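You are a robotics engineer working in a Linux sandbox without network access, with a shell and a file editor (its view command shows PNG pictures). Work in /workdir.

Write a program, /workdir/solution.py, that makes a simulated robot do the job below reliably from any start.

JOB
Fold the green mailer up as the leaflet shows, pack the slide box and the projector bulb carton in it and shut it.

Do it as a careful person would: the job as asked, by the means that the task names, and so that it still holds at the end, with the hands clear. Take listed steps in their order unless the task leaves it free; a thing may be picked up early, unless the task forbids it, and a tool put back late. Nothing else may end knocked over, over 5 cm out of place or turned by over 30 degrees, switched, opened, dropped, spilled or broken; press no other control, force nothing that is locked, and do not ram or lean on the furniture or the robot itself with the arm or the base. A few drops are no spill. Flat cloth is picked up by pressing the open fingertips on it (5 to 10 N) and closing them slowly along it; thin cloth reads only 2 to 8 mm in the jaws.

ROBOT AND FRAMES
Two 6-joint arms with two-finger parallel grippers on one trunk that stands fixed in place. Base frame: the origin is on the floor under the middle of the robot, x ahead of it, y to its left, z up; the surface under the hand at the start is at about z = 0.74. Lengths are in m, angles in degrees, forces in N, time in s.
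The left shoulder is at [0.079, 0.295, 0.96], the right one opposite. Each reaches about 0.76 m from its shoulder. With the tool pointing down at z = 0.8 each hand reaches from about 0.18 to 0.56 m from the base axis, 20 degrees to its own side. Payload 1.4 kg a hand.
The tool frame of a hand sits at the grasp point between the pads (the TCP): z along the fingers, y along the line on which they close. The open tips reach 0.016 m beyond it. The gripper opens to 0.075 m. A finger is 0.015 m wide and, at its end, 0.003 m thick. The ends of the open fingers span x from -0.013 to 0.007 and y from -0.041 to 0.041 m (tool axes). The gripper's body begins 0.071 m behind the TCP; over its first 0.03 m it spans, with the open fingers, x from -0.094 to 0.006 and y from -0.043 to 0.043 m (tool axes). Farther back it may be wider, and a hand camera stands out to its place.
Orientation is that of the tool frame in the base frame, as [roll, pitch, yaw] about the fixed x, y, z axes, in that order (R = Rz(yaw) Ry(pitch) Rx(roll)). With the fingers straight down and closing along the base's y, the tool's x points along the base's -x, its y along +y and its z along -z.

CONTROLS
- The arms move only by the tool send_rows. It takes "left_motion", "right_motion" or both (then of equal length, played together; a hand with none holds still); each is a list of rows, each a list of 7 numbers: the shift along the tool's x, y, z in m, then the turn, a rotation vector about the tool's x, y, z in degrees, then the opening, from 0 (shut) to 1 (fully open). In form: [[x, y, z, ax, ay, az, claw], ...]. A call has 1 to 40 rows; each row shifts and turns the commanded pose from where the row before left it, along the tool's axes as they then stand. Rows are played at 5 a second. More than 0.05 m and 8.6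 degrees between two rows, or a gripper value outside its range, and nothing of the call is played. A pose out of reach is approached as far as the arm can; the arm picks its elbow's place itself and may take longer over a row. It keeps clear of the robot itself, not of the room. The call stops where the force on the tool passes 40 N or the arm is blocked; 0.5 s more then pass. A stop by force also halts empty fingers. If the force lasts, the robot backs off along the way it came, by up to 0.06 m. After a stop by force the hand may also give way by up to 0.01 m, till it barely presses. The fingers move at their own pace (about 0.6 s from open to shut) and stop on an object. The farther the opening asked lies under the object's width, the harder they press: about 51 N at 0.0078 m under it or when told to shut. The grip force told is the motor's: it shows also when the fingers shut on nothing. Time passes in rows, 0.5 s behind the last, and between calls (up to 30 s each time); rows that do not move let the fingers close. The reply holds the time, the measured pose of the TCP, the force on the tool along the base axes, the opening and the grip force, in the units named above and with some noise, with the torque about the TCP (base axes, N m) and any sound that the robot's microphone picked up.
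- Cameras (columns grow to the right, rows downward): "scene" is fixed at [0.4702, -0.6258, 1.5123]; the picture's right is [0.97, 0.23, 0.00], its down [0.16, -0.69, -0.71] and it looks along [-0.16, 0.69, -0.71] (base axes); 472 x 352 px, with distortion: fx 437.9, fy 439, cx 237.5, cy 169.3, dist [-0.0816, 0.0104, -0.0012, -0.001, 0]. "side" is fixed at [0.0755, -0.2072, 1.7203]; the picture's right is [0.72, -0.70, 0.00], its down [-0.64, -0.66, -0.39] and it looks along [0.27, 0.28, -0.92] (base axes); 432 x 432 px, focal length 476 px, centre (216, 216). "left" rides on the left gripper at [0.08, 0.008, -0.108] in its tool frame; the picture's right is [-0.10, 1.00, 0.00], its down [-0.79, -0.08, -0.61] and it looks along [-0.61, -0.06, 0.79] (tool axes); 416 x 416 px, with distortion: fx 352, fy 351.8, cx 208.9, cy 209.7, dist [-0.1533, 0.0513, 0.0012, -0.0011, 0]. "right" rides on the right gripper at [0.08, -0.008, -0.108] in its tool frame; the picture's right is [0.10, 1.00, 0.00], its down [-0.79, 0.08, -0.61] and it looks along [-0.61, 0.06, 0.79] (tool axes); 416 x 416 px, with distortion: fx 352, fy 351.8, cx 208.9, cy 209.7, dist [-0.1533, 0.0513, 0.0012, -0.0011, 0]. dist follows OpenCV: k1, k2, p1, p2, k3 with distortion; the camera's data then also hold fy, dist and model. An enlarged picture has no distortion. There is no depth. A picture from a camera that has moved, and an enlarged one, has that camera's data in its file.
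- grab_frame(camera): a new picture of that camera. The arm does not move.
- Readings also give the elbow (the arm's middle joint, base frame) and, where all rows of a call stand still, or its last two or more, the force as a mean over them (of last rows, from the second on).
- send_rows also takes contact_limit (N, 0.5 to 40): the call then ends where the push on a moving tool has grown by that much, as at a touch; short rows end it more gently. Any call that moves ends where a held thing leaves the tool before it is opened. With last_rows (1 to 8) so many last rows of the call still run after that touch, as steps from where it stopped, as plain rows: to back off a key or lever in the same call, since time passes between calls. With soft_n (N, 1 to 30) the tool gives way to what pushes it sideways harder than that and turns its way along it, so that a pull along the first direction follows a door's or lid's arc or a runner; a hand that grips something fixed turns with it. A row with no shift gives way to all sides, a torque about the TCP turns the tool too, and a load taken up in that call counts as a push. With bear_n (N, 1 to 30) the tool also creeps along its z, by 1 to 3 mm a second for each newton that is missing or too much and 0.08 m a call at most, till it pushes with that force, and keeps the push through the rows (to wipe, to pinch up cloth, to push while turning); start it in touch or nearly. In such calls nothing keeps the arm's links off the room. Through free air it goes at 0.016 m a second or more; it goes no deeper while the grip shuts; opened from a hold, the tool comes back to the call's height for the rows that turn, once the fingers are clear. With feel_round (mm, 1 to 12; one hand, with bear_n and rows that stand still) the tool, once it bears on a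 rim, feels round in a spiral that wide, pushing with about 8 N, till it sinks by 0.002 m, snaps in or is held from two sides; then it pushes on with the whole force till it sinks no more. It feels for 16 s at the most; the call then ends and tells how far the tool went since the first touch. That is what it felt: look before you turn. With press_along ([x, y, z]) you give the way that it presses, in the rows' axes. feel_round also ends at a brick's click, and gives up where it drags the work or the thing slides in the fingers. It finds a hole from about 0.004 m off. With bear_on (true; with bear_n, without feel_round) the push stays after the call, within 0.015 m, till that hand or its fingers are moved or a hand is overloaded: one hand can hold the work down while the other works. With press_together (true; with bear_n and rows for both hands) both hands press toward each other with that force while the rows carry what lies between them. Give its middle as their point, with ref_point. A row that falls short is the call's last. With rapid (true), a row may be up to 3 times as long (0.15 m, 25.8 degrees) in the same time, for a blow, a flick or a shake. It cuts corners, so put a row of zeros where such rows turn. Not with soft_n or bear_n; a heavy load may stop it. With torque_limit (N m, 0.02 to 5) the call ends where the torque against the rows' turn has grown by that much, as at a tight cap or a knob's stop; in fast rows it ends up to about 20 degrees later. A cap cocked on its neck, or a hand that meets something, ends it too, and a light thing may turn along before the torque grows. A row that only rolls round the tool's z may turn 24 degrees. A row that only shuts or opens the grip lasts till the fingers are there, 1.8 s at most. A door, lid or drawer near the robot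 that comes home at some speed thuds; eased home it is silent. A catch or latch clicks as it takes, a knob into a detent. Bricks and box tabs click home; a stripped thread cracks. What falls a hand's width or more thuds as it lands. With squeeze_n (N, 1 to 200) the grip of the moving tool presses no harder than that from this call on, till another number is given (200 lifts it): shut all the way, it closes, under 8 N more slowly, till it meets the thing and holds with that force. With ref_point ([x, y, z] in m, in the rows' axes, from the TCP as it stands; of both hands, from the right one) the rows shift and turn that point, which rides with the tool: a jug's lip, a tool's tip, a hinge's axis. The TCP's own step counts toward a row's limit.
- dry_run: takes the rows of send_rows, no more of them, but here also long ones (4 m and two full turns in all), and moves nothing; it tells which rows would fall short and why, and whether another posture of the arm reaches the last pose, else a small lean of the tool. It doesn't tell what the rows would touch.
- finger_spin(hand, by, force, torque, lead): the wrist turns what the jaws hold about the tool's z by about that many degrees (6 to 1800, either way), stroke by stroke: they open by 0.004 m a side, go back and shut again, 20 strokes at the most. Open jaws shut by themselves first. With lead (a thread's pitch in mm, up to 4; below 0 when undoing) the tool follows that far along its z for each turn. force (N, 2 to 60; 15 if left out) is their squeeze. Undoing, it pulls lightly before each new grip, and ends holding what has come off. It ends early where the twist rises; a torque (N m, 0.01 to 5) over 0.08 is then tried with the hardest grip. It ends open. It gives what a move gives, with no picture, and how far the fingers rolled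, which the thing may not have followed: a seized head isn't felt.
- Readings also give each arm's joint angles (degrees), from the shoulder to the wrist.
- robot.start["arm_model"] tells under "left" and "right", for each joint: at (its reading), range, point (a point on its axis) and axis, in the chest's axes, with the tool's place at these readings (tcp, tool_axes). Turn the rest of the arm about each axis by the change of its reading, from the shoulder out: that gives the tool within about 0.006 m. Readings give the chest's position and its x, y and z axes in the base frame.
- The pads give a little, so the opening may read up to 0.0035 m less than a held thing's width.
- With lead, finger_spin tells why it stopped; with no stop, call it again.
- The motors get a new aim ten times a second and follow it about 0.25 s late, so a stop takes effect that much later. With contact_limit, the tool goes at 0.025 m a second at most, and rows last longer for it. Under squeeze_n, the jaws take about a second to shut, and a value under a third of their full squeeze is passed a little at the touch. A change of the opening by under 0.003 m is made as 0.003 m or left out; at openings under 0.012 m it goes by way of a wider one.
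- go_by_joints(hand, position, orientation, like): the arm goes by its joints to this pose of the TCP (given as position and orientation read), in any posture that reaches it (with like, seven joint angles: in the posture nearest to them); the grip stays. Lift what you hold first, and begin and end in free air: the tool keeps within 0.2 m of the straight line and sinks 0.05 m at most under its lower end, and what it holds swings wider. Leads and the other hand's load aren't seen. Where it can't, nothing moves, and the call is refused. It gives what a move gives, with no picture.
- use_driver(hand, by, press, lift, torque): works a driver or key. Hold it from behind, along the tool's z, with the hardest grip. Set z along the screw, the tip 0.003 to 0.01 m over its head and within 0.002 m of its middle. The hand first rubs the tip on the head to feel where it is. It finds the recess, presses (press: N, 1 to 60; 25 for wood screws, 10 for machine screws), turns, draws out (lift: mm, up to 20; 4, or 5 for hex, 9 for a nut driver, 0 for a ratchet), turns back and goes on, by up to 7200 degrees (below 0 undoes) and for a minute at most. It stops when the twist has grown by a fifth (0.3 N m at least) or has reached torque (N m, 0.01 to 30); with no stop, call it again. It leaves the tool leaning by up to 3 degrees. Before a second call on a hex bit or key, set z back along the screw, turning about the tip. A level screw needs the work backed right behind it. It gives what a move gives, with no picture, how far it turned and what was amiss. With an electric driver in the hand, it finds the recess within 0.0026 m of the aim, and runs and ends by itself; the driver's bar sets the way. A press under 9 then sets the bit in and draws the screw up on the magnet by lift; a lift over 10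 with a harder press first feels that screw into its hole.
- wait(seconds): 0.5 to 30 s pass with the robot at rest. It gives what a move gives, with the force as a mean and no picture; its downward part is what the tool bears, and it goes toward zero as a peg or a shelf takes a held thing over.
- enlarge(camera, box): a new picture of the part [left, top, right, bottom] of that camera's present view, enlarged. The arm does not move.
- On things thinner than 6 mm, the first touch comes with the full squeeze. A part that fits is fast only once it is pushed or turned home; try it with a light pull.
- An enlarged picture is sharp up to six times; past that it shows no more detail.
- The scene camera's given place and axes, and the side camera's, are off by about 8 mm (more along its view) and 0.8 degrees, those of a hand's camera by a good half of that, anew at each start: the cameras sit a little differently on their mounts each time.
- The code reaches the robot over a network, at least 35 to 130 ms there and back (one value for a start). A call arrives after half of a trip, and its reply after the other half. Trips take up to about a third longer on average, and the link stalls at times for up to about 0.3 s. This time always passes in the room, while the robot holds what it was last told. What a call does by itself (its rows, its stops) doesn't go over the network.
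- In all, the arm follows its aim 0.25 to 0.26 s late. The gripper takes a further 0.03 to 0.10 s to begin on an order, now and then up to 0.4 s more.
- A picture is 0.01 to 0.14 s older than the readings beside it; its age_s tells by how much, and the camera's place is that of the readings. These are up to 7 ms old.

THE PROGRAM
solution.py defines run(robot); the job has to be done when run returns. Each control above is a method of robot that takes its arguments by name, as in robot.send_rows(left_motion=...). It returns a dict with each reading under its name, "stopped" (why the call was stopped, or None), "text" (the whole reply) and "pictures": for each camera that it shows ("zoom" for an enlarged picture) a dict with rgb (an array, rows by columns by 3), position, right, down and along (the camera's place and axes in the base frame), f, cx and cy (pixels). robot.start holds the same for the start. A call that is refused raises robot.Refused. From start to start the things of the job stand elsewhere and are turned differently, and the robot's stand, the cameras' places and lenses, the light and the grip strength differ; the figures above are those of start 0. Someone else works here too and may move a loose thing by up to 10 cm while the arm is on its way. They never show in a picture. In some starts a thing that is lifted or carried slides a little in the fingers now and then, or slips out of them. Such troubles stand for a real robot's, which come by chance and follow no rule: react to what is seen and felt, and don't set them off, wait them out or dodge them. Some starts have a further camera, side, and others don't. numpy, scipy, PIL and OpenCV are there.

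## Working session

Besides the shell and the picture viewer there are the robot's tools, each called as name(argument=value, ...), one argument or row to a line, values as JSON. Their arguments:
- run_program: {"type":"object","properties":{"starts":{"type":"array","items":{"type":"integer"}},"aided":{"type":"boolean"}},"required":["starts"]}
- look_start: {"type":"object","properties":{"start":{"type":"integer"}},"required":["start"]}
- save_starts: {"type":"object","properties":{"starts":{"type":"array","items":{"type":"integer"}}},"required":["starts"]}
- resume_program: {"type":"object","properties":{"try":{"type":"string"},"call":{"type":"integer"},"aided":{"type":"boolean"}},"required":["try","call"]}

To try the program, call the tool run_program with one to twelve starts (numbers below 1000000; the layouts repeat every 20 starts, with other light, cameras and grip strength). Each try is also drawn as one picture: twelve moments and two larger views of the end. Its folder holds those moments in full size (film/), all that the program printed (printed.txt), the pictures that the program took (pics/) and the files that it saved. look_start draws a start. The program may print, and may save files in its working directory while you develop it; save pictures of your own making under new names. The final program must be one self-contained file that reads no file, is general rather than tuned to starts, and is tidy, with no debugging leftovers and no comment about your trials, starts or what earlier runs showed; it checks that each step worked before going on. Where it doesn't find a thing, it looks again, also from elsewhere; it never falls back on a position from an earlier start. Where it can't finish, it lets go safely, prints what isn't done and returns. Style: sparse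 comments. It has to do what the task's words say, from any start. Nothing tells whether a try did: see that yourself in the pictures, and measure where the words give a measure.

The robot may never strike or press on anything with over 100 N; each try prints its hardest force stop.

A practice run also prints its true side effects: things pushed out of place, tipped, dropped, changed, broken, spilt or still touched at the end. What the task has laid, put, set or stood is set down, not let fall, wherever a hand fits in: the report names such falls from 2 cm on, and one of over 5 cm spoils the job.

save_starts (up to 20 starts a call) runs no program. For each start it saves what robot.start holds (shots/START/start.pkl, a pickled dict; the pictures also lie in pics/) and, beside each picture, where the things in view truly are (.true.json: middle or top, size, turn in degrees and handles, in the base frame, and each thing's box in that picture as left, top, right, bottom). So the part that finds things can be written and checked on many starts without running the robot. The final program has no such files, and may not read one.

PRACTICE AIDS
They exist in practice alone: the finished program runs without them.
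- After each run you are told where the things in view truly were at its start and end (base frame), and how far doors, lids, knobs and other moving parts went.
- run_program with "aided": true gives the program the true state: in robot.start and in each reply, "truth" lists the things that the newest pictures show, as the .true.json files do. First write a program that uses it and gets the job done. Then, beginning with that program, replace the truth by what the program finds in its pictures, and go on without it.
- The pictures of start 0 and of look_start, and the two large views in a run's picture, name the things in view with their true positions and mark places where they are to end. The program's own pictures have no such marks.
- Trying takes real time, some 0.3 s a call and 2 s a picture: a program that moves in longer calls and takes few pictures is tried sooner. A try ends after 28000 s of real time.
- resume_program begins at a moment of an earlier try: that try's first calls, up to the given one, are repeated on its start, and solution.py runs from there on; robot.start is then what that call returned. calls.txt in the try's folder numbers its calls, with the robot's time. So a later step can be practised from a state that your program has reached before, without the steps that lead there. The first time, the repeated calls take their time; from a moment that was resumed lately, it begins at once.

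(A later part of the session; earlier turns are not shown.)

```bash
cd /workdir && ls && wc -l src/*.py && cat b.sh && cat src/job.py
```

```text
b.sh
cal1.py
cal2.py
cal3.py
clr.py
col.py
d1.py
d10.py
d11.py
d12.py
d13.py
d14.py
d15.py
d2.py
d3.py
d4.py
d5.py
d6.py
d7.py
d8.py
d9.py
dev.py
dry1.py
dry2.py
dry3.py
dry4.py
ed.py
exp.py
exp_roll.py
fake.py
fr1.py
fr2.py
g1.py
lay.py
lg.sh
lib.py
mont.py
opt.py
p1.py
p10.py
p11.py
p12.py
p13.py
p14.py
p2.py
p3.py
p4.py
p5.py
p6.py
p7.py
p8.py
p9.py
pics
plot.py
pre.py
q1.py
q2.py
q3.py
runs
shots
show.sh
solution.py
src
st.sh
start0
sv.py
t1.py
v
    23 src/aid.py
   147 src/arms.py
   104 src/base.py
    20 src/cam0.py
    72 src/ctl0.py
   149 src/devkit.py
   124 src/devkit_old.py
    90 src/eyes.py
   743 src/job.py
   155 src/job_old1.py
   606 src/job_old2.py
   694 src/job_old3.py
    45 src/model.py
    60 src/room.py
   230 src/sight.py
    27 src/tools.py
  3289 total
#!/bin/bash
# b.sh [last stage]
cat src/base.py src/model.py src/arms.py src/tools.py src/room.py src/sight.py src/eyes.py src/job.py src/devkit.py exp.py > solution.py
echo "LAST = '$1'" >> solution.py
python3 -m pyflakes solution.py 2>/dev/null | head; python3 -c "import ast;ast.parse(open('solution.py').read())"


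def pad(gap):
    """The inner corner of the outer finger's tip, as a point of a left hand."""
    return np.array([0, gap / 2, 0.016])


def behind(end, degrees, r, v, off):
    """The point off mm outside the back wall (end 1) or the front wall (end -1), r from its crease."""
    c, s = np.cos(np.radians(degrees)), np.sin(np.radians(degrees))
    return np.array([end * (51.7 + r * c + off * s), v, r * s - off * c])


def fold_force(end, degrees, r, rest=0.0, down=0.0):
    """What it takes to hold a wall there, plus a share of that toward the crease."""
    a = np.radians(degrees)
    force = 4.7 * np.clip(degrees - rest, 0, 0.45 * degrees + 3) / r
    return force * np.array([-end * (np.sin(a) + down * np.cos(a)), 0, np.cos(a) - down * np.sin(a)])


def slack(goal):
    goal.push = np.zeros(3)
    return goal


REST = placed((280, 420, 960), lean(0, 0, X))
TOUR = ((15, 90, -120, -40, -20, 240), (0, -20, 110, -60, -20, 260), (15, 40, 110, 60, 80, 330), (45, -20, -10, 20, 60, 320),
        (45, -40, -100, -40, 80, 240), (65, -10, -80, -60, 40, 320), (65, -10, -90, -20, 40, 310), (55, 0, -40, 40, -20, 330),
        (50, 10, -50, 40, 20, 310), (10, 90, 50, 60, 80, 280), (0, -10, -70, 0, 60, 240), (35, -40, -100, -40, -60, 220))


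class Job:
    def __init__(self, robot):
        self.robot, self.arms = robot, Arms(robot)
        self.eyes = Eyes(robot, self.arms)
        self.frame = np.eye(4)
        self.angle = dict.fromkeys(CREASES, 0.0)
        self.item, self.locked = {}, {}

    def goal(self, side, T, gap=None, push=(0, 0, 0), tip=TIP):
        """A goal given for the left hand in the mailer's frame; the right hand takes its mirror image."""
        flip = np.array([1, 1 if side == "left" else -1, 1])
        return Goal(self.frame @ sided(side, T), gap, self.frame[:3, :3] @ (flip * push), flip * tip)

    def point(self, side, p, R, gap=None, push=(0, 0, 0), tip=TIP):
        return self.goal(side, placed(p, R, tip), gap, push, tip)

    def where(self, side, tip=TIP):
        """Where a point of the hand is, in mm and as a left hand would have it."""
        return 1000 * at(sided(side, inv(self.frame) @ self.arms[side].true()), tip)

    def move(self, side, *goals, **options):
        self.arms.go({side: list(goals)}, **options)

    def press(self, side, force=18):
        """Bears down where the hand is, as hard as its soft wrist allows."""
        a = self.arms[side]
        give = np.degrees(np.abs(a.torques(a.aim_q, np.r_[Z, np.cross(a.aim[:3, :3] @ TIP, Z)])[1] / STIFF)).max()
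        self.move(side, Goal(push=-Z * min(force, 10 / give)))

    def hold(self, side, u, v, R, gap=0.06, force=18):
        self.unload(side)
        self.move(side, self.point(side, (u, v, 45), R, gap), self.point(side, (u, v, 14), R), step=0.025)
        self.move(side, self.point(side, (u, v, 2), R), step=0.004)
        self.press(side, force)
        self.held = (side, self.arms[side].true(), self.frame, self.arms[side].push[:3])

    def against(self, side, goals, **options):
        """Moves one hand while the holding hand takes up its push."""
        holder, was, _, bear = self.held
        braces = []
        for g in goals:
            level = g.push * [1, 1, 0]
            braces.append(Goal(push=bear - 0.7 * level, twist=-0.7 * np.cross(at(g.T, g.tip) - at(was, TIP), level)[2]))
        self.arms.go({side: goals, holder: braces}, **options)

    def rise(self, side, height=0.05):
        a = self.arms[side]
        self.move(side, Goal(a.aim, push=np.zeros(3)), Goal(pose(Z * height) @ a.aim))

    def unload(self, side):
        if self.arms[side].push.any():
            self.rise(side, 0.035)

    def withdraw(self):
        """Lets go of whatever the hands hold, and draws them back along their fingers."""
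        for s, a in self.arms.arm.items():
            with suppress(Trouble):
                self.move(s, Goal(gap=a.opening + 0.008, push=0 * Z), rest=3, squeeze_n=200)
            with suppress(Trouble):
                self.move(s, Goal(a.aim @ pose(-0.09 * Z)), step=0.015)
            with suppress(Trouble):
                self.retire(s)

    def insist(self, crease, least, step, tries=4):
        """Repeats a step till the crease is seen to stay folded that far."""
        for attempt in range(tries + 1):
            if self.angle[crease] > least:
                return
            if attempt == tries:
                raise Trouble(f"the {crease} does not stay folded")
            try:
                step(attempt)
            except Trouble as trouble:
                log(f'RETRY {trouble}')
                self.withdraw()
                self.see({crease: (0, 130)})

    def slide(self, target):
        """One stroke of two fingertips that slide the mailer toward the target. They creep ahead of it on the way."""
        flanks = mm((0, 135, 0), (0, -135, 0))
        share = min(1, 0.125 / np.linalg.norm(at(target, flanks) - at(self.frame, flanks), axis=1).max())
        goal, beyond = (blend(self.frame, target, share * gain) for gain in (1, 1.33))
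        strokes = {}
        for s, sign in zip(SIDES, (1, -1)):
            for spot in mm((-15, 135, 1), (20, 125, 1), (35, 110, 1), (70, 102, 1)) * (1, sign, 1):
                spot = spot - (at(inv(goal) @ beyond, spot) - spot) / 2
                strokes[s] = at(self.frame, spot), at(beyond, spot)
                if min(p[0] for p in strokes[s]) > 0.235:
                    break

        def both(end, up=0.0, down=0.0, pull=0.0):
            return {s: Goal(pose(p[end] + up * Z) @ sided(s, placed((0, 0, 0), lean(15, 0, X))), 0, pull * unit(p[1] - p[0]) - down * Z) for s, p in strokes.items()}

        for s, g in both(0, 0.02).items():
            self.travel(s, g.T, 0, 0.8)
        self.arms.go(both(0, 0.002), step=0.005)
        self.arms.go(both(0, 0, 7))
        with suppress(Trouble):
            self.arms.go({s: [g, both(1, 0, 7, 3)[s]] for s, g in both(0, 0, 7, 3).items()}, step=0.012, rest=1)
            for _ in range(3):
                lag = {s: (strokes[s][1] - at(self.arms[s].true(), TIP)) * [1, 1, 0] for s in SIDES}
                log('lag ' + ' '.join(f3(lag[s][:2]) + f3(self.arms[s].force, 1) for s in SIDES))
                if max(map(np.linalg.norm, lag.values())) < 0.005:
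                    break
                self.arms.go({s: Goal(pose(np.clip(0.8 * lag[s], -0.012, 0.012)) @ self.arms[s].aim) for s in SIDES}, step=0.006, rest=1)
        self.arms.go({s: Goal(pose((at(a.true(), TIP) - at(a.aim, TIP)) * [1, 1, 0]) @ a.aim, push=-4 * Z) for s, a in self.arms.arm.items()})
        self.arms.go({s: [Goal(push=0 * Z), Goal(pose(0.035 * Z) @ a.aim)] for s, a in self.arms.arm.items()})
        self.frame = goal
        self.see()

    def drag(self, target):
        for attempt in range(7):
            miss = misfit(self.frame, target)
            if max(np.linalg.norm(miss[:2]) / 0.008, abs(miss[5]) / 2.5) < max(1, attempt / 3):
                return
            self.slide(target)
        raise Trouble("the mailer does not slide into place")

    def pry(self, side, u, v, inward, degrees, margin=4):
        """Lifts a flat flap. One fingertip stands beyond its crease, the other pad grips its edge, and the hand rocks over."""
        way = -1 if inward @ X > 0.5 else 1
        axis, upright = np.cross(Z, inward), axes(-Z, -way * inward)
        R, toe = rot(axis, -3) @ upright, pad(way * FULL)
        start = np.array([u, v, -1.5]) - margin * inward
        foot = start + 75 * inward + 3 * Z
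        self.move(side, self.point(side, start + 40 * Z, R, FULL, tip=toe), self.point(side, start + 10 * Z, R, tip=toe))

        def rocked(a):
            return self.point(side, foot, rot(axis, a) @ upright, 0.045, -21 * Z, pad(-way * (FULL - margin / 1000)))

        with suppress(Trouble):
            self.move(side, self.point(side, start, R, tip=toe), self.point(side, start + 55 * inward + 2.5 * Z, R, push=-24 * Z, tip=pad(-way * 0.035)), step=0.004)
            log_shot(side, way > 0)
            self.move(side, Goal(gap=0.045), rocked(1), turn=0.5, squeeze_n=8)
            log('pry1', side)
            self.move(side, rocked(4), rocked(degrees), turn=7, rest=8, squeeze_n=14)
            log('pry2', side)
            log_shot(side, way > 0)
        self.move(side, Goal(gap=self.arms[side].opening + 0.005, push=np.zeros(3)), Goal(pose(0.03 * Z) @ self.arms[side].aim), squeeze_n=200)

    def reaches(self, side, *poses):
        return all(self.arms[side].solve(pose(Z * lift) @ T)[1] > 4 for T in poses for lift in (0, 0.07))

    def grasp(self, side, places, steep=False):
        return next((G for G in grasps(steep) if self.reaches(side, *(T @ G for T in places))), None)

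    def travel(self, side, T, gap=None, height=0.86):
        """Goes up, across and down to T."""
        self.unload(side)
        a = self.arms[side]
        way = [pose(Z * max(0, height - P[2, 3])) @ P for P in (a.aim, T)]
        self.move(side, *[Goal(P, gap) for P in way if a.solve(P)[1] > 0], Goal(T, gap))

    def spot_item(self, name, near):
        """Takes a close look whether the item is about there, and notes its pose if so."""
        views = self.eyes.look(at(near, ring(name, 0)), 0.5, 26)
        score, T = match_label(views, name, near)
        log_item(views, name, near, T, score)
        if score > 0.55:
            self.item[name] = T
        return score > 0.55

    def find(self, name):
        """Looks for an item where it was, then all over the table, then from other places."""
        if name in self.item and self.spot_item(name, self.item[name]):
            return
        for y in (None, 300, 80):
            for side in SIDES if name == "slide box" else SIDES[::-1]:
                if y:
                    self.retire(other(side))
                    self.travel(side, sided(side, placed((300, y, 930), lean(0, 12))), 0)
                    self.arms.wait(0.5)
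                half = np.mgrid[0.25:0.7:5j, -0.05:0.5:5j, TABLE:TABLE:1j].reshape(3, -1).T * (1, 1 if side == "left" else -1, 1)
                if any(self.spot_item(name, T) for T in candidates(self.eyes.look(half, 0.15), name)[:3]):
                    return
        raise Trouble(f"the {name} is not found")

    def pick(self, name, plan):
        """Takes an item up. The plan gives the hand, the grasp and the place to go to for the pose that the item has."""
        width = SIZE[name][1]
        for _ in range(6):
            side, G, place = plan(self.item[name])
            was = self.item[name]
            self.travel(side, pose(0.045 * Z) @ was @ G, min(FULL, width + 0.024))
            self.find(name)
            moved = misfit(was, self.item[name])
            if np.linalg.norm(moved[:2]) > 0.012 or abs(moved[5]) > 10 or np.linalg.norm(self.arms[side].aim[:2, 3] - was[:2, 3]) > 0.03:
                continue
            T = self.item[name] @ G
            self.move(side, Goal(pose(0.03 * Z) @ T), Goal(T), step=0.01)
            self.move(side, Goal(gap=0), rest=7, squeeze_n=20)
            log('picked', side)
            if abs(self.arms[side].opening - width) < 0.005:
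                return side, G, place
            self.move(side, Goal(gap=FULL), Goal(pose(0.08 * Z) @ T), rest=1, squeeze_n=200)
            self.find(name)
        raise Trouble(f"the {name} cannot be picked up")

    def put(self, side, name, T):
        self.move(side, Goal(pose(0.012 * Z) @ T), step=0.02)
        self.move(side, Goal(T, push=-2 * Z), step=0.004)
        log('put', side)
        self.move(side, Goal(gap=SIZE[name][1] + 0.005, push=np.zeros(3)), rest=2, squeeze_n=200)

    def clear(self, needed, wanted):
        """Takes the items off the ground that is needed, and if it can off the ground that is wanted later."""
        def parking(T):
            side = "left" if T[1, 3] > 0 else "right"
            others = [footprint(n, P, 0.02) for n, P in self.item.items() if n != name]
            for ground in (Ground(needed + wanted + others), Ground(needed + others)):
                for place in spots(side):
                    if ground.around(footprint(name, place)) > 0.014:
                        for spot in (place, place @ pose(R=rot(Z, 180))):
                            G = self.grasp(side, [T, spot])
                            if G is not None:
                                return side, G, spot
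            raise Trouble(f"there is no place for the {name}")

        for name in SIZE:
            for _ in range(4):
                T = self.item[name]
                if Ground(needed).around(footprint(name, T)) > 0.008 and self.grasp("left" if T[1, 3] > 0 else "right", [T], True) is not None:
                    break
                side, G, spot = self.pick(name, parking)
                self.travel(side, pose(0.035 * Z) @ spot @ G, height=0.8)
                self.put(side, name, spot @ G)
                self.move(side, Goal(pose(0.07 * Z) @ spot @ G))
                self.item[name] = spot
                self.find(name)
            else:
                raise Trouble(f"the {name} stays in the way")

    def retire(self, *sides):
        """Takes the hands out of the way, to where their cameras overlook the table."""
        self.arms.go({s: [Goal(pose(Z * max(0, 0.9 - self.arms[s].aim[2, 3])) @ self.arms[s].aim), Goal(sided(s, REST))] for s in sides}, step=0.045, turn=8, rest=2)

    def tour(self, side):
        """Pictures of the blank from the hand's camera, in many postures."""
        centre = np.clip(at(self.frame, mm(60, 0, 0)), (0.35, -0.09, 0), (0.41, 0.09, 1))
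        mount, views = self.eyes.mount["left"], []
        for *posture, x, y, distance in TOUR:
            R = aimed(*posture)
            T = pose(centre) @ sided(side, pose(mm(x, y, 0) - R @ at(mount, mm(0, 0, distance)), R))
            try:
                self.move(side, Goal(T), step=0.045, turn=8, rest=2)
< truncated lines 369-569 >
...grip(first, 65, 0.04, back=back), grip(first, back=back), grip(first, back=back / 6))
        self.move(side, Goal(gap=0), rest=6, squeeze_n=30)
        log('pinched', side)
        self.move(side, grip(first, push=4), grip(89, push=8), turn=4)
        self.held = (side, self.arms[side].true(), self.frame, self.arms[side].push[:3])
        self.angle["front"] = 89
        self.see()

    def prop_back(self, side):
        def finger(a, v=66, off=4, f=0):
            R = aimed(*(np.interp(a, (50, 57, 70, 85), k) for k in ((79, 78, 69, 66), (-10, -12, -12, -12))))
            return self.point(side, behind(1, a, 48, v, off), R, 0, (-f, 0, 0))

        clear, first = self.point(side, (0, 160, 90), lean(42, 24), 0), min(78, self.angle["back"] - 2)
        self.move(side, clear, finger(first, 150, 12), finger(first, 66, 10), step=0.02)
        self.move(side, finger(90, f=2), step=0.004, rest=4)
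        self.move(side, finger(76, 66, 6), step=0.004)
        self.move(side, finger(76, 150, 12), clear, step=0.02)
        self.see({"back": (60, 92)})

    def raise_flap(self, side):
        """The holder tips the mailer, so that a finger gets under the side flap. It stands the flap up and bends it over the ears."""
        holder = other(side)
        level, sign = self.arms[holder].aim, 1 if side == "left" else -1

        def arc(centre, a, r, force, out=42, near=24):
            c, s = np.cos(np.radians(a)), np.sin(np.radians(a))
            return self.point(side, (-30, centre[0] + r * c, centre[1] + r * s), lean(out, near), 0, (0, -s * force, c * force))

        def lifting(a, r):
            return arc((83.3, 0), a, r, np.interp(a, (3, 25), (0, 1.1)), np.interp(a, (20, 70), (52, 42)), np.interp(a, (10, 50), (10, 24)))

        self.move(side, self.point(side, (-30, 238, 70), lean(52, 10), 0))
        tipped = about(at(self.frame, mm(0, -sign * 83.3, 0)), self.frame[:3, 0], 6.5 * sign) @ level
        self.arms.go({holder: Goal(tipped, push=-Z), side: lifting(2.5, 150)}, step=0.015, turn=2, rest=2)
        self.move(side, lifting(3, 123), step=0.01)
        self.arms.go({holder: Goal(level, push=self.held[3]), side: lifting(5, 121)}, step=0.008, turn=2)
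        self.angle.update({side + " outer": 9, side + " top": 5, side + " inner": 5})
        self.see({side + " outer": (0, 20)})
        self.against(side, [lifting(a, 118) for a in range(15, 90, 10)])
        self.against(side, [arc((83.3, 65), a, 51, 2) for a in range(90, 166, 15)])
        self.angle.update({side + " outer": 90, side + " top": 72, side + " inner": 12})
        self.see({side + " outer": (0, 100), side + " top": (0, 100)})

    def sweep_in(self, side):
        """The other hand takes the flap over and sweeps the inner wall down, with the first one behind the outer wall."""
        sweeper = other(side)
        self.move(sweeper, Goal(gap=0.03, push=0 * Z), rest=2, squeeze_n=200)
        self.rise(sweeper, 0.075)
        self.move(sweeper, self.point(sweeper, (-20, 10, 120), lean(20, 23), 0), self.point(sweeper, (-3, -27, 105), lean(20, 23)))
        self.move(sweeper, self.point(sweeper, (-3, -25, 68), lean(20, 23), 0, (0, 0, -2)), step=0.01)
        R = lean(42, 24)
        self.move(side, self.point(side, (-30, 55, 100), R), self.point(side, (-10, 108, 85), R), self.point(side, (-10, 96, 45), R), step=0.02)
        self.see({side + " top": (40, 110)})
        for v, z, out, push, back in ((-26, 40, 25, (0, -2), 0), (-45, 18, 30, (-1, -1), 1), (-64, 11, 38, (-3, -1), 3)):
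            self.arms.go({sweeper: self.point(sweeper, (-10, v, z), lean(out, 23), 0, (0, *push)), side: self.point(side, (-10, 88, 40), R, 0, (0, -back, 0))}, step=0.012)
            log('in', sweeper)

    def clamp(self, side):
        """The two hands squeeze the walls onto the ears. The one inside then draws its wall down and plants itself on the base."""
        sweeper, R = other(side), lean(42, 24)
        for z, push, back in ((11, (-6, 0), 6), (11, (-10, 0), 10), (11, (-12, 0), 12), (5, (-8, -6), 8), (5, (-4, -10), 2)):
            self.arms.go({sweeper: self.point(sweeper, (-10, -72, z), lean(40, 24), 0, (0, *push)), side: self.point(side, (-10, 88, 22), R, 0, (0, -back, 0))}, step=0.012, rest=2)
            log('in', sweeper)
        self.move(side, Goal(push=0 * Z), self.point(side, (-10, 115, 70), R))
        self.angle.update({side + " top": 81, side + " inner": 95})
        self.see()

    def presser(self, side, z, out=10, push=(0, 0), v=78):
        return self.point(side, (-12, v, z), lean(out, 24), 0.004, (0, *push))

    def seat(self, side):
        """Presses on the top strip while the other hand keeps the tab over its slot."""
        sweeper, clicks = other(side), self.arms.clicks
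        self.move(side, self.presser(side, 110, 20, v=130), self.presser(side, 85))
        self.move(side, self.presser(side, 71), self.presser(side, 69, 10, (0, -6)), step=0.005, rest=2)
        for f, b, z, d in ((6, 4, 5, 4), (10, 5, 10, 0), (14, 5, 12, 0), (18, 5, 12, 0), (18, 1, 12, 0)):
            self.arms.go({sweeper: self.point(sweeper, (-8, -73, z), lean(40, 23), 0, (0, -b, -d)), side: self.presser(side, 69, 10, (-0.5 * b, -f))}, rest=4)
            log(f'seat {f} {self.arms.clicks}', side)
            if self.arms.clicks > clicks:
                break
        self.arms.go({sweeper: self.point(sweeper, (-10, -72, 5), lean(40, 24), 0, (0, -2, -10)), side: self.presser(side, 69, 10, (0, -6))})
        self.move(side, self.presser(side, 70), self.presser(side, 90), self.presser(side, 110, 20, v=130))
        self.see()

    def latch(self, side):
        sweeper, clicks = other(side), self.arms.clicks
        for _ in range(3):
            self.clamp(side)
            if self.arms.clicks == clicks:
                if self.angle["back"] < 87:
                    self.prop_back(side)
                self.seat(side)
            if self.arms.clicks > clicks:
                break
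            self.move(side, self.point(side, (-10, 110, 70), lean(42, 24), 0), self.point(side, (-10, 90, 22), lean(42, 24)), step=0.015)
        else:
            raise Trouble(f"the {side} tab does not click into its slot")
        self.move(sweeper, self.point(sweeper, (-10, -72, 5), lean(40, 24), 0, (0, 0, -6)), self.point(sweeper, (-10, -62, 16), lean(40, 23)))
        self.move(sweeper, self.point(sweeper, (-10, -10, 80), lean(35, 23)), self.point(sweeper, (-10, 50, 110), lean(25, 23)), self.point(sweeper, (-20, 150, 120), lean(25, 20)))
        self.see()
        self.move(side, self.presser(side, 110, 20, v=110), self.presser(side, 85, 0))
        self.move(side, self.presser(side, 70, 0), self.presser(side, 67, 0, (0, -15)), step=0.005, rest=3)
        self.rise(side, 0.05)
        self.move(side, self.point(side, (-20, 150, 120), lean(25, 20)))
        self.locked.update({f"{side} {part}": 90.0 for part in ("front ear", "back ear", "outer", "top", "inner")})
        self.see()

    def upright(self):
        self.rise("left", 0.09)
        self.pinch_front("left")
        self.prop_back("right")

    def raised(self):
        self.raise_flap("right")

    def rolled(self):
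        self.sweep_in("right")

    def seat_right(self):
        self.latch("right")

    def raised_left(self):
        self.pinch_front("right")
        self.raise_flap("left")

    def rolled_left(self):
        self.sweep_in("left")

    def seat_left(self):
        self.latch("left")
        self.locked.update(front=89.5, back=90.0)

    def stow(self, name, floor):
        """Sets an item down in the box, with the hand tipped back a little to stay off the lid."""
        def spot(yaw, u=7, v=0, z=0):
            return self.frame @ pose(mm(u, v, z + 3) + floor * Z, rot(Y, -5) @ rot(Z, yaw))

        def plan(T):
            side = "left" if T[1, 3] > self.frame[1, 3] else "right"
            self.move(other(side), self.point(other(side), (-30, 230, 130), lean(15, 10)))
            for G in grasps(True):
                for yaw in (90, -90):
                    if self.reaches(side, T @ G, spot(yaw) @ G):
                        return side, G, yaw
            raise Trouble(f"the {name} is out of reach")

        side, G, yaw = self.pick(name, plan)
        sign, over = (1 if side == "left" else -1), 80 - 1000 * floor
        self.travel(side, spot(yaw, -30, sign * 220, over) @ G, height=0.8)
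        self.move(side, Goal(spot(yaw, -30, sign * 30, over) @ G), Goal(spot(yaw, -12, 0, over) @ G), Goal(spot(yaw, -10, 0, over - 25) @ G), step=0.02)
        self.move(side, Goal(spot(yaw, 5, 0, 10) @ G), step=0.012)
        self.move(side, Goal(spot(yaw) @ G, push=-2 * Z), step=0.004, rest=2)
        log('put', side)
        self.move(side, Goal(gap=self.arms[side].opening + 0.006, push=np.zeros(3)), rest=3, squeeze_n=200)
        self.move(side, Goal(spot(yaw, 5, 0, 15) @ G), step=0.005)
        self.move(side, Goal(spot(yaw, -10, 0, over - 20) @ G), Goal(spot(yaw, -25, 0, over + 10) @ G), Goal(spot(yaw, -30, sign * 200, over + 20) @ G), step=0.02)
        self.see()
        self.spot_item(name, self.frame @ pose(mm(4, 0, 0) + floor * Z, rot(Z, 90)))

    def pack(self):
        self.stow("slide box", HALF)
        self.stow("bulb carton", HALF + SIZE["slide box"][2])

    def carry(self, side, target):
        """Slides the box, held by its front wall, to the target."""
        a = self.arms[side]
        self.move(side, Goal(push=1 * unit(target[:3, 3] - self.frame[:3, 3]) - Z), Goal(target @ inv(self.frame) @ a.true()), step=0.012, turn=3, rest=2)
        self.press(side, 6)
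        self.frame = target
        self.see()
        self.held = (side, a.true(), self.frame, a.push[:3])

    def let_go(self, side, back=0.07, tilt=12):
        a = self.arms[side]
        self.move(side, Goal(gap=0.02, push=0 * Z), rest=2, squeeze_n=200)
        self.move(side, Goal(about(at(a.aim, TIP), self.frame[:3, 1], -tilt) @ a.aim), Goal(about(at(a.aim, TIP), self.frame[:3, 1], -tilt) @ a.aim @ pose(-back * Z)))

    def pinch_lid(self, side):
        R = aimed(55, 0, -90)
        self.move(side, self.point(side, (-10, 190, 170), aimed(40, 10, -45), 0.03), *[self.point(side, (53, 48, 125) - d * R[:, 2], R) for d in (100, 0)])
        self.move(side, Goal(gap=0), rest=6, squeeze_n=50)
        self.press(side, 5)
        self.held = (side, self.arms[side].true(), self.frame, self.arms[side].push[:3])
        self.see()

    def overfold(self, side, name, spot, table, asked, force, least):
        """Bends a flap of the lid far over with a fingertip at that spot of the blank, so that it springs back to about square."""
        crease = name.replace("left", side)

        def finger(a, shift=(0, 0, 0)):
            T = panel_poses(np.eye(4), {"back": 89.5, name: a})[name]
            R = aimed(*(np.interp(a, (0, 30, 90, 120, 150, 170), k) for k in table))
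            return self.point(side, 1000 * at(T, mm(*spot, -5)) + shift, R, 0, np.interp(a, (-10, 10), (0, force)) * T[:3, 2])

        for _ in range(3):
            self.move(side, finger(-15, (-50, 150, 30)), finger(-15, (0, 100, 20)), finger(-15))
            for part in np.array_split(np.linspace(-10, asked, asked // 9), 4):
                self.against(side, [finger(a) for a in part])
                log(f'over {part[-1]:.0f}', side)
            self.arms.wait(2)
            self.against(side, [slack(finger(a)) for a in np.linspace(asked, 0.4 * asked, 11)[1:]] + [slack(finger(0.37 * asked, (-10, 110, 30)))])
            self.see({crease: (0, 130)})
            if self.angle[crease] > least:
                return
        raise Trouble(f"the {crease} does not stay folded")

    def wing(self, side):
        self.overfold(side, "left wing", (116.7 + 40, 72 + 40), ((58, 58, 58, 58, 62, 64), (-12, -7, 14, 24, 42, 54), (-5, -15, 0, 0, 0, 0)), 175, 2.8, 85)

    def place(self):
        self.pinch_front("right")
        self.carry("right", station(0.375))
        self.let_go("right")

    def tuck(self):
        self.pinch_lid("right")
        self.overfold("left", "tuck", (216.5 + 46, 5), ((50, 50, 45, 42, 40, 40), (-8, -4, 14, 35, 58, 70), (0, 0, 20, 60, 120, 150)), 102, 4.4, 45)

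    def wing1(self):
        self.wing("left")
        self.let_go("right", 0.1, 0)

    def wing2(self):
        self.pinch_front("left")
        self.wing("right")
        self.carry("left", station(0.36))
        self.let_go("left")

    def fork(self, side, lid, bend, b, push=(0, 0), off=0.0, up=0.0, tilt=0.0):
        """One fingertip lies on the tuck, b mm from its crease, and the other on the lid."""
        P = panel_poses(np.eye(4), {"back": 89.5, "lid": lid, "tuck": bend})
        q, R = 1000 * at(P["tuck"], mm(216.5 + b, 8, -1.5)), rot(Y, tilt) @ lean(np.interp(lid, (15, 60), (28, 12)), 0, X)
        gap = (off + 1.5 + (q - 1000 * at(P["lid"], mm(216.5, 0, 0))) @ P["lid"][:3, 2]) / -(R[:, 1] @ P["lid"][:3, 2]) / 1000
        return self.point(side, q + up * Z, R, gap, (push[0], 0, -push[1]), pad(-gap))

    def shut(self):
        side = "left"
        self.move("right", self.point("right", (-10, 190, 110), aimed(55, 0, -90)))
        self.move(side, self.point(side, (-80, 70, 170), lean(28, 0, X)), self.point(side, (-60, 40, 222), lean(28, 0, X)), self.fork(side, 0, 60, 34, off=8, up=38), self.fork(side, 0, 60, 34, off=8, up=10))
        self.move(side, self.fork(side, 0, 80, 32, (0, 2), 8, tilt=8), self.fork(side, 0, 100, 30, (0.5, 4.5), 6, tilt=8), self.fork(side, 0, 102, 30, (0, 5), tilt=8), step=0.005)
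        self.angle["tuck"] = 102
        self.see({"lid": (0, 20)})
        for part in (((8, 105, 30, (0, 5), 0, 0, 5), (15, 108, 30, (0, 5.5))), ((22, 110, 30, (0, 6)), (30, 112, 32, (0, 6.5))), ((38, 113, 34, (0, 7), 0, 0, -2), (45, 114, 35, (0.3, 7.5), 0, 0, -4)),
                     ((52, 114, 35, (0.7, 8), 0, 0, -7),), ((59, 114, 35, (1, 8), 0, 0, -12),), ((67, 114, 35, (1.2, 8), 0, 0, -19),)):
            self.move(side, *[self.fork(side, *k) for k in part], step=0.006, rest=1)
            log(f'lid {part[-1][:2]}', side)
        self.angle["tuck"] = 106
        self.see({"lid": (40, 95)})

    def shut2(self):
        side = "left"

        def thumb(lid, s, force, gap=FULL):
            T = panel_poses(np.eye(4), {"back": 89.5, "lid": lid})["lid"]
            return self.point(side, 1000 * at(T, mm(116.7 + s, 8, -1.5)), lean(12, 0, X), gap, force * T[:3, 2], pad(gap))

        self.move(side, thumb(70, 52, 7), step=0.006, turn=4, rest=2)
        self.angle["tuck"] = 92
        self.see({"lid": (40, 95)})
        self.move(side, thumb(80, 60, 6), thumb(91, 65, 10), step=0.006, rest=2)
        log(f'lid', side)
        self.move(side, thumb(90, 65, 0), step=0.001)
        self.rise(side, 0.06)
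        self.see({"lid": (0, 95)})

    STAGES = "survey square pry_back raise_back over_back shift pry_front fold_front left_ears right_ears upright raised rolled seat_right raised_left rolled_left seat_left pack place tuck wing1 wing2 shut shut2".split()
```

```bash
cd /workdir && sed -n 245,452p src/job.py
```

```text
                            G = self.grasp(side, [T, spot])
                            if G is not None:
                                return side, G, spot
            raise Trouble(f"there is no place for the {name}")

        for name in SIZE:
            for _ in range(4):
                T = self.item[name]
                if Ground(needed).around(footprint(name, T)) > 0.008 and self.grasp("left" if T[1, 3] > 0 else "right", [T], True) is not None:
                    break
                side, G, spot = self.pick(name, parking)
                self.travel(side, pose(0.035 * Z) @ spot @ G, height=0.8)
                self.put(side, name, spot @ G)
                self.move(side, Goal(pose(0.07 * Z) @ spot @ G))
                self.item[name] = spot
                self.find(name)
            else:
                raise Trouble(f"the {name} stays in the way")

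    def retire(self, *sides):
        """Takes the hands out of the way, to where their cameras overlook the table."""
        self.arms.go({s: [Goal(pose(Z * max(0, 0.9 - self.arms[s].aim[2, 3])) @ self.arms[s].aim), Goal(sided(s, REST))] for s in sides}, step=0.045, turn=8, rest=2)

    def tour(self, side):
        """Pictures of the blank from the hand's camera, in many postures."""
        centre = np.clip(at(self.frame, mm(60, 0, 0)), (0.35, -0.09, 0), (0.41, 0.09, 1))
        mount, views = self.eyes.mount["left"], []
        for *posture, x, y, distance in TOUR:
            R = aimed(*posture)
            T = pose(centre) @ sided(side, pose(mm(x, y, 0) - R @ at(mount, mm(0, 0, distance)), R))
            try:
                self.move(side, Goal(T), step=0.045, turn=8, rest=2)
                views.append(self.eyes.grab(side))
            except Trouble:
                pass
        self.move(side, Goal(pose([0.3, 0, 0.95]) @ sided(side, pose(0.25 * Y, lean(0)))), step=0.045, turn=8)
        self.retire(side)
        return views

    def survey(self):
        """Finds the blank, and uses it to learn where the arms and the cameras truly are."""
        self.retire(*SIDES)
        for _ in range(4):
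            views = [self.eyes.grab(name) for name in self.eyes.lens]
            self.frame = scan([(v, v.green, faces(self.angle, 0.022)) for v in views], pose([0.33, 0, TABLE + HALF]), 0.25, 70, 14)[0]
            points = at(self.frame, 1.2 * RIM)
            views = [self.eyes.zoom(name, points) for name in self.eyes.fixed] + self.tour("left") + self.tour("right")
            views += [self.eyes.zoom(name, points) for name in self.eyes.fixed]
            views = [v for v in views if self.eyes.align(v, self.frame, 0.07)]
            if min(sum(v.name == s for v in views) for s in SIDES) < 7:
                continue
            self.frame, misfits = self.eyes.calibrate(views, self.frame)
            log_survey(views, misfits)
            for s in SIDES:
                self.arms[s].resync()
            if np.sort(misfits)[-2] < 2.5:
                return
        raise Trouble("the mailer is not found")

    def see(self, doubt={}):
        """Looks where the mailer is and how it is folded. The creases in doubt may be anywhere in their ranges."""
        before = self.frame, self.angle
        views = self.eyes.look(at(self.frame, np.vstack([faces({**self.angle, **{c: span[k] for c, span in doubt.items()}}, 0.02) for k in (0, 1)])))
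        frame, angle, _, share = track(views, self.frame, self.angle, doubt, self.locked)
        if share < 0.4:
            views = [self.eyes.grab(name) for name in self.eyes.lens]
            near = scan([(v, v.green, faces(self.angle, 0.016)) for v in views], self.frame, 0.12, 36, 12)[0]
            frame, angle, _, share = max(track(views, near, self.angle, doubt, self.locked), (frame, angle, _, share + 0.05), key=lambda found: found[3])
            log('  rescan')
        self.frame, self.angle = pose([*frame[:2, 3], TABLE + HALF], rot(Z, swing(X, frame[:3, 0], Z))), angle
        log_see(views, before, doubt, share)

    def square(self):
        """Clears the table and slides the blank in front of the robot, little farther out than it has reached so far."""
        home = station(np.clip(at(self.frame, RIM)[:, 0].max() + 0.008 - LENGTH, 0.27, 0.305))
        for name in SIZE:
            self.find(name)
        self.clear(sweep(self.frame, home), ELBOW_ROOM)
        self.see()
        self.drag(home)
        self.clear(ELBOW_ROOM, [])

    def pry_back(self):
        def step(attempt):
            if not self.arms["right"].push.any():
                self.hold("right", 10, 150, lean(15, 0, X), 0, 6)
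                self.see()
            self.pry("left", 113 - self.angle["back"] / 8, 107 + (0, 0, 3, -3, 5)[attempt], -X, np.interp(self.frame[0, 3], (0.26, 0.285), (39, 48)))
            self.see({"back": (0, 50)})

        self.insist("back", 12.5, step, 5)
        if self.frame[0, 3] < 0.29:
            self.drag(station(0.3))
            self.insist("back", 12.5, step, 5)

    def raise_back(self):
        gap = 0.06
        tip = pad(gap)

        def finger(a, v=66):
            R = aimed(np.interp(a, (70, 120), (81, 71)), np.interp(a, (70, 100), (5, -2)), np.clip(a - 42, 0, 70))
            return self.point("left", behind(1, a, 55, v, 2), R, gap, fold_force(1, a, 55, 15), tip)

        def step(attempt):
            self.move("left", self.point("left", (70, 165, 70), aimed(30, 25), gap, tip=tip), self.point("left", (105, 150, 25), aimed(72, 5), tip=tip))
            self.hold("right", -24, 62, lean(42, 0, X), 0.05)
            self.move("left", *[self.point("left", p, aimed(t, 5), tip=tip) for p, t in (((105, 135, 6), 72), ((105, 105, 10), 76), ((105, 66, 15), 80))], step=0.008)
            self.against("left", [finger(a) for a in np.linspace(25, 120, 13)])
            self.arms.wait(8)
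            log('raised', 'left')
            self.against("left", [slack(g) for g in (finger(80), finger(65), finger(50), finger(50, 150))])
            self.rise("right", 0.03)
            self.move("left", self.point("left", (60, 200, 120), aimed(45, -20)))
            self.see({"back": (10, 90)})

        self.insist("back", 44, step)

    def over_back(self):
        """Pinches an ear, whose crease passes the turn on to the wall, and bends the wall as far over as it goes."""
        def grip(a, away=0, gap=None, down=0.0):
            T = panel_poses(np.eye(4), {"back": a, "left back ear": np.interp(a, (50, 110, 127, 160), (9, 0, 0, -30))})["left back ear"]
            R = T[:3, :3] @ axes(rot(Z, -57) @ -Y, Z)
            return self.point("left", 1000 * at(T, mm(85, 106, 0)) - away * R[:, 2], R, gap, (0, 0, -down))

        def step(attempt):
            self.hold("right", -10, 155, lean(42, 0, X), 0.07)
            self.see()
            first, asked = self.angle["back"], 146
            self.move("left", grip(first, 75, 0.028), grip(first, 35), grip(first), step=0.02)
            self.move("left", Goal(gap=0), rest=6, squeeze_n=50)
            log('pinched', 'left')
            self.move("left", *[grip(a, down=np.interp(a, (55, 110), (2.5, 6))) for a in np.linspace(first, asked, 16)], rest=2)
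            for _ in range(3):
                log(f'over {asked:.0f}', 'left')
                self.see({"back": (100, 150)})
                if self.angle["back"] > 141:
                    break
                asked += min(7, 145 - self.angle["back"])
                self.move("left", grip(asked, down=7), turn=3, rest=2)
            self.arms.wait(12)
            self.move("left", *[grip(a, down=np.interp(a, (90, 130), (0.5, 5))) for a in np.linspace(asked, 86, 10)])
            self.move("left", Goal(gap=0.028, push=0 * Z), rest=3, squeeze_n=200)
            self.move("left", grip(84, 60), self.point("left", (0, 230, 130), lean(25, 0, X)))
            self.rise("right", 0.06)
            self.see({"back": (20, 100)})

        self.insist("back", 77, step, 3)

    def shift(self):
        self.drag(station(0.4))
        self.move("right", self.point("right", (-10, 170, 80), lean(40, 0, X)))

    def pry_front(self):
        def step(attempt):
            self.pry("left", -116.3 + self.angle["front"] / 8, 66, X, 29)
            self.see({"front": (0, 50)})

        self.insist("front", 15, step, 5)

    def fold_front(self):
        """A fingertip bends the front wall as far over as it goes. It pushes near the holding hand, so as not to turn the mailer."""
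        def finger(a):
            flank = np.radians(max(a, 76))
            p = behind(-1, a, 64.6, -70, 5) + 12 * np.array([np.cos(flank), 0, -np.sin(flank)])
            force = fold_force(-1, a, 55, 10, np.interp(a, (10, 50, 80), (1.5, 0.7, 0.3)))
            near = np.interp(self.frame[0, 3], (0.38, 0.405), (21, 29))
            return self.point("left", np.maximum(p, (-200, -100, 4)), lean(35, np.interp(a, (50, 150), (near, 20)), X), 0, force)

        def step(attempt):
            self.hold("right", -10, 150, lean(42, 0, X), 0.07)
            first, asked = self.angle["front"], 156 + 6 * attempt
            self.travel("left", pose(-0.012 * X) @ finger(first).T, 0, 0.83)
            self.against("left", [finger(a) for a in np.linspace(first, asked, 2 + int((asked - first) / 7))])
            log('fold', 'left')
            self.arms.wait(14)
            self.against("left", [slack(finger(a)) for a in np.linspace(asked, 65, 5)[1:]])
            self.see({"front": (20, 100)})
            self.rise("left", 0.06)

        self.insist("front", 77, step, 3)

    def ear(self, side, wall):
        """Turns an ear in and presses it against its wall, so that it springs back to about square.
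        Only the fingertip touches it, low down, as the wall would give otherwise."""
        end, name = (1 if wall == "back" else -1), f"left {wall} ear"
        tilts, yaws = ((-5, -5, 0, 19), (45, 55, 75, 75)) if wall == "back" else ((12, 12, 3, -10), (70,) * 4)

        def finger(a, shift=(0, 0, 0)):
            T = panel_poses(np.eye(4), {wall: 78, name: a})[name]
            tilt, yaw = (np.interp(a, (0, 45, 100, 160), k) for k in (tilts, yaws))
            p = np.maximum(1000 * at(T, mm(end * 69, 112, -6)), (-99, 0, 15)) + shift
            force = np.interp(a, (-10, 10, 50, 80, 170), (0, 3, 3, 1.8, 1.8))
            return self.point(side, p, rot(X, -37) @ rot(Y, -tilt) @ rot(Z, yaw) @ lean(0), 0, force * T[:3, 2])

        self.move(side, finger(-25, (0, 75, 80)), finger(-25, (10 * end, 42, 28)))
        self.move(side, finger(-25, (10 * end, 0, 0)), finger(-20), step=0.015)
        for asked in (175,):
            self.against(side, [finger(a) for a in np.linspace(-10, asked, 21)])
            log('ear', side)
            self.arms.wait(2)
            self.against(side, [slack(finger(a)) for a in np.linspace(asked, 70, 12)[1:]] + [slack(finger(65, (0, 65, 85)))])
            self.see({f"{side} {wall} ear": (0, 130), wall: (50, 90)})

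    def ears(self, side):
        """The other hand stands in the box, where its fingers also keep the walls from passing upright."""
        holder, R = other(side), lean(15, 0, X)
        self.move(side, self.point(side, (-30, 210, 120), lean(30)))
        self.rise(holder, max(0, 0.84 - self.arms[holder].aim[2, 3]))
```

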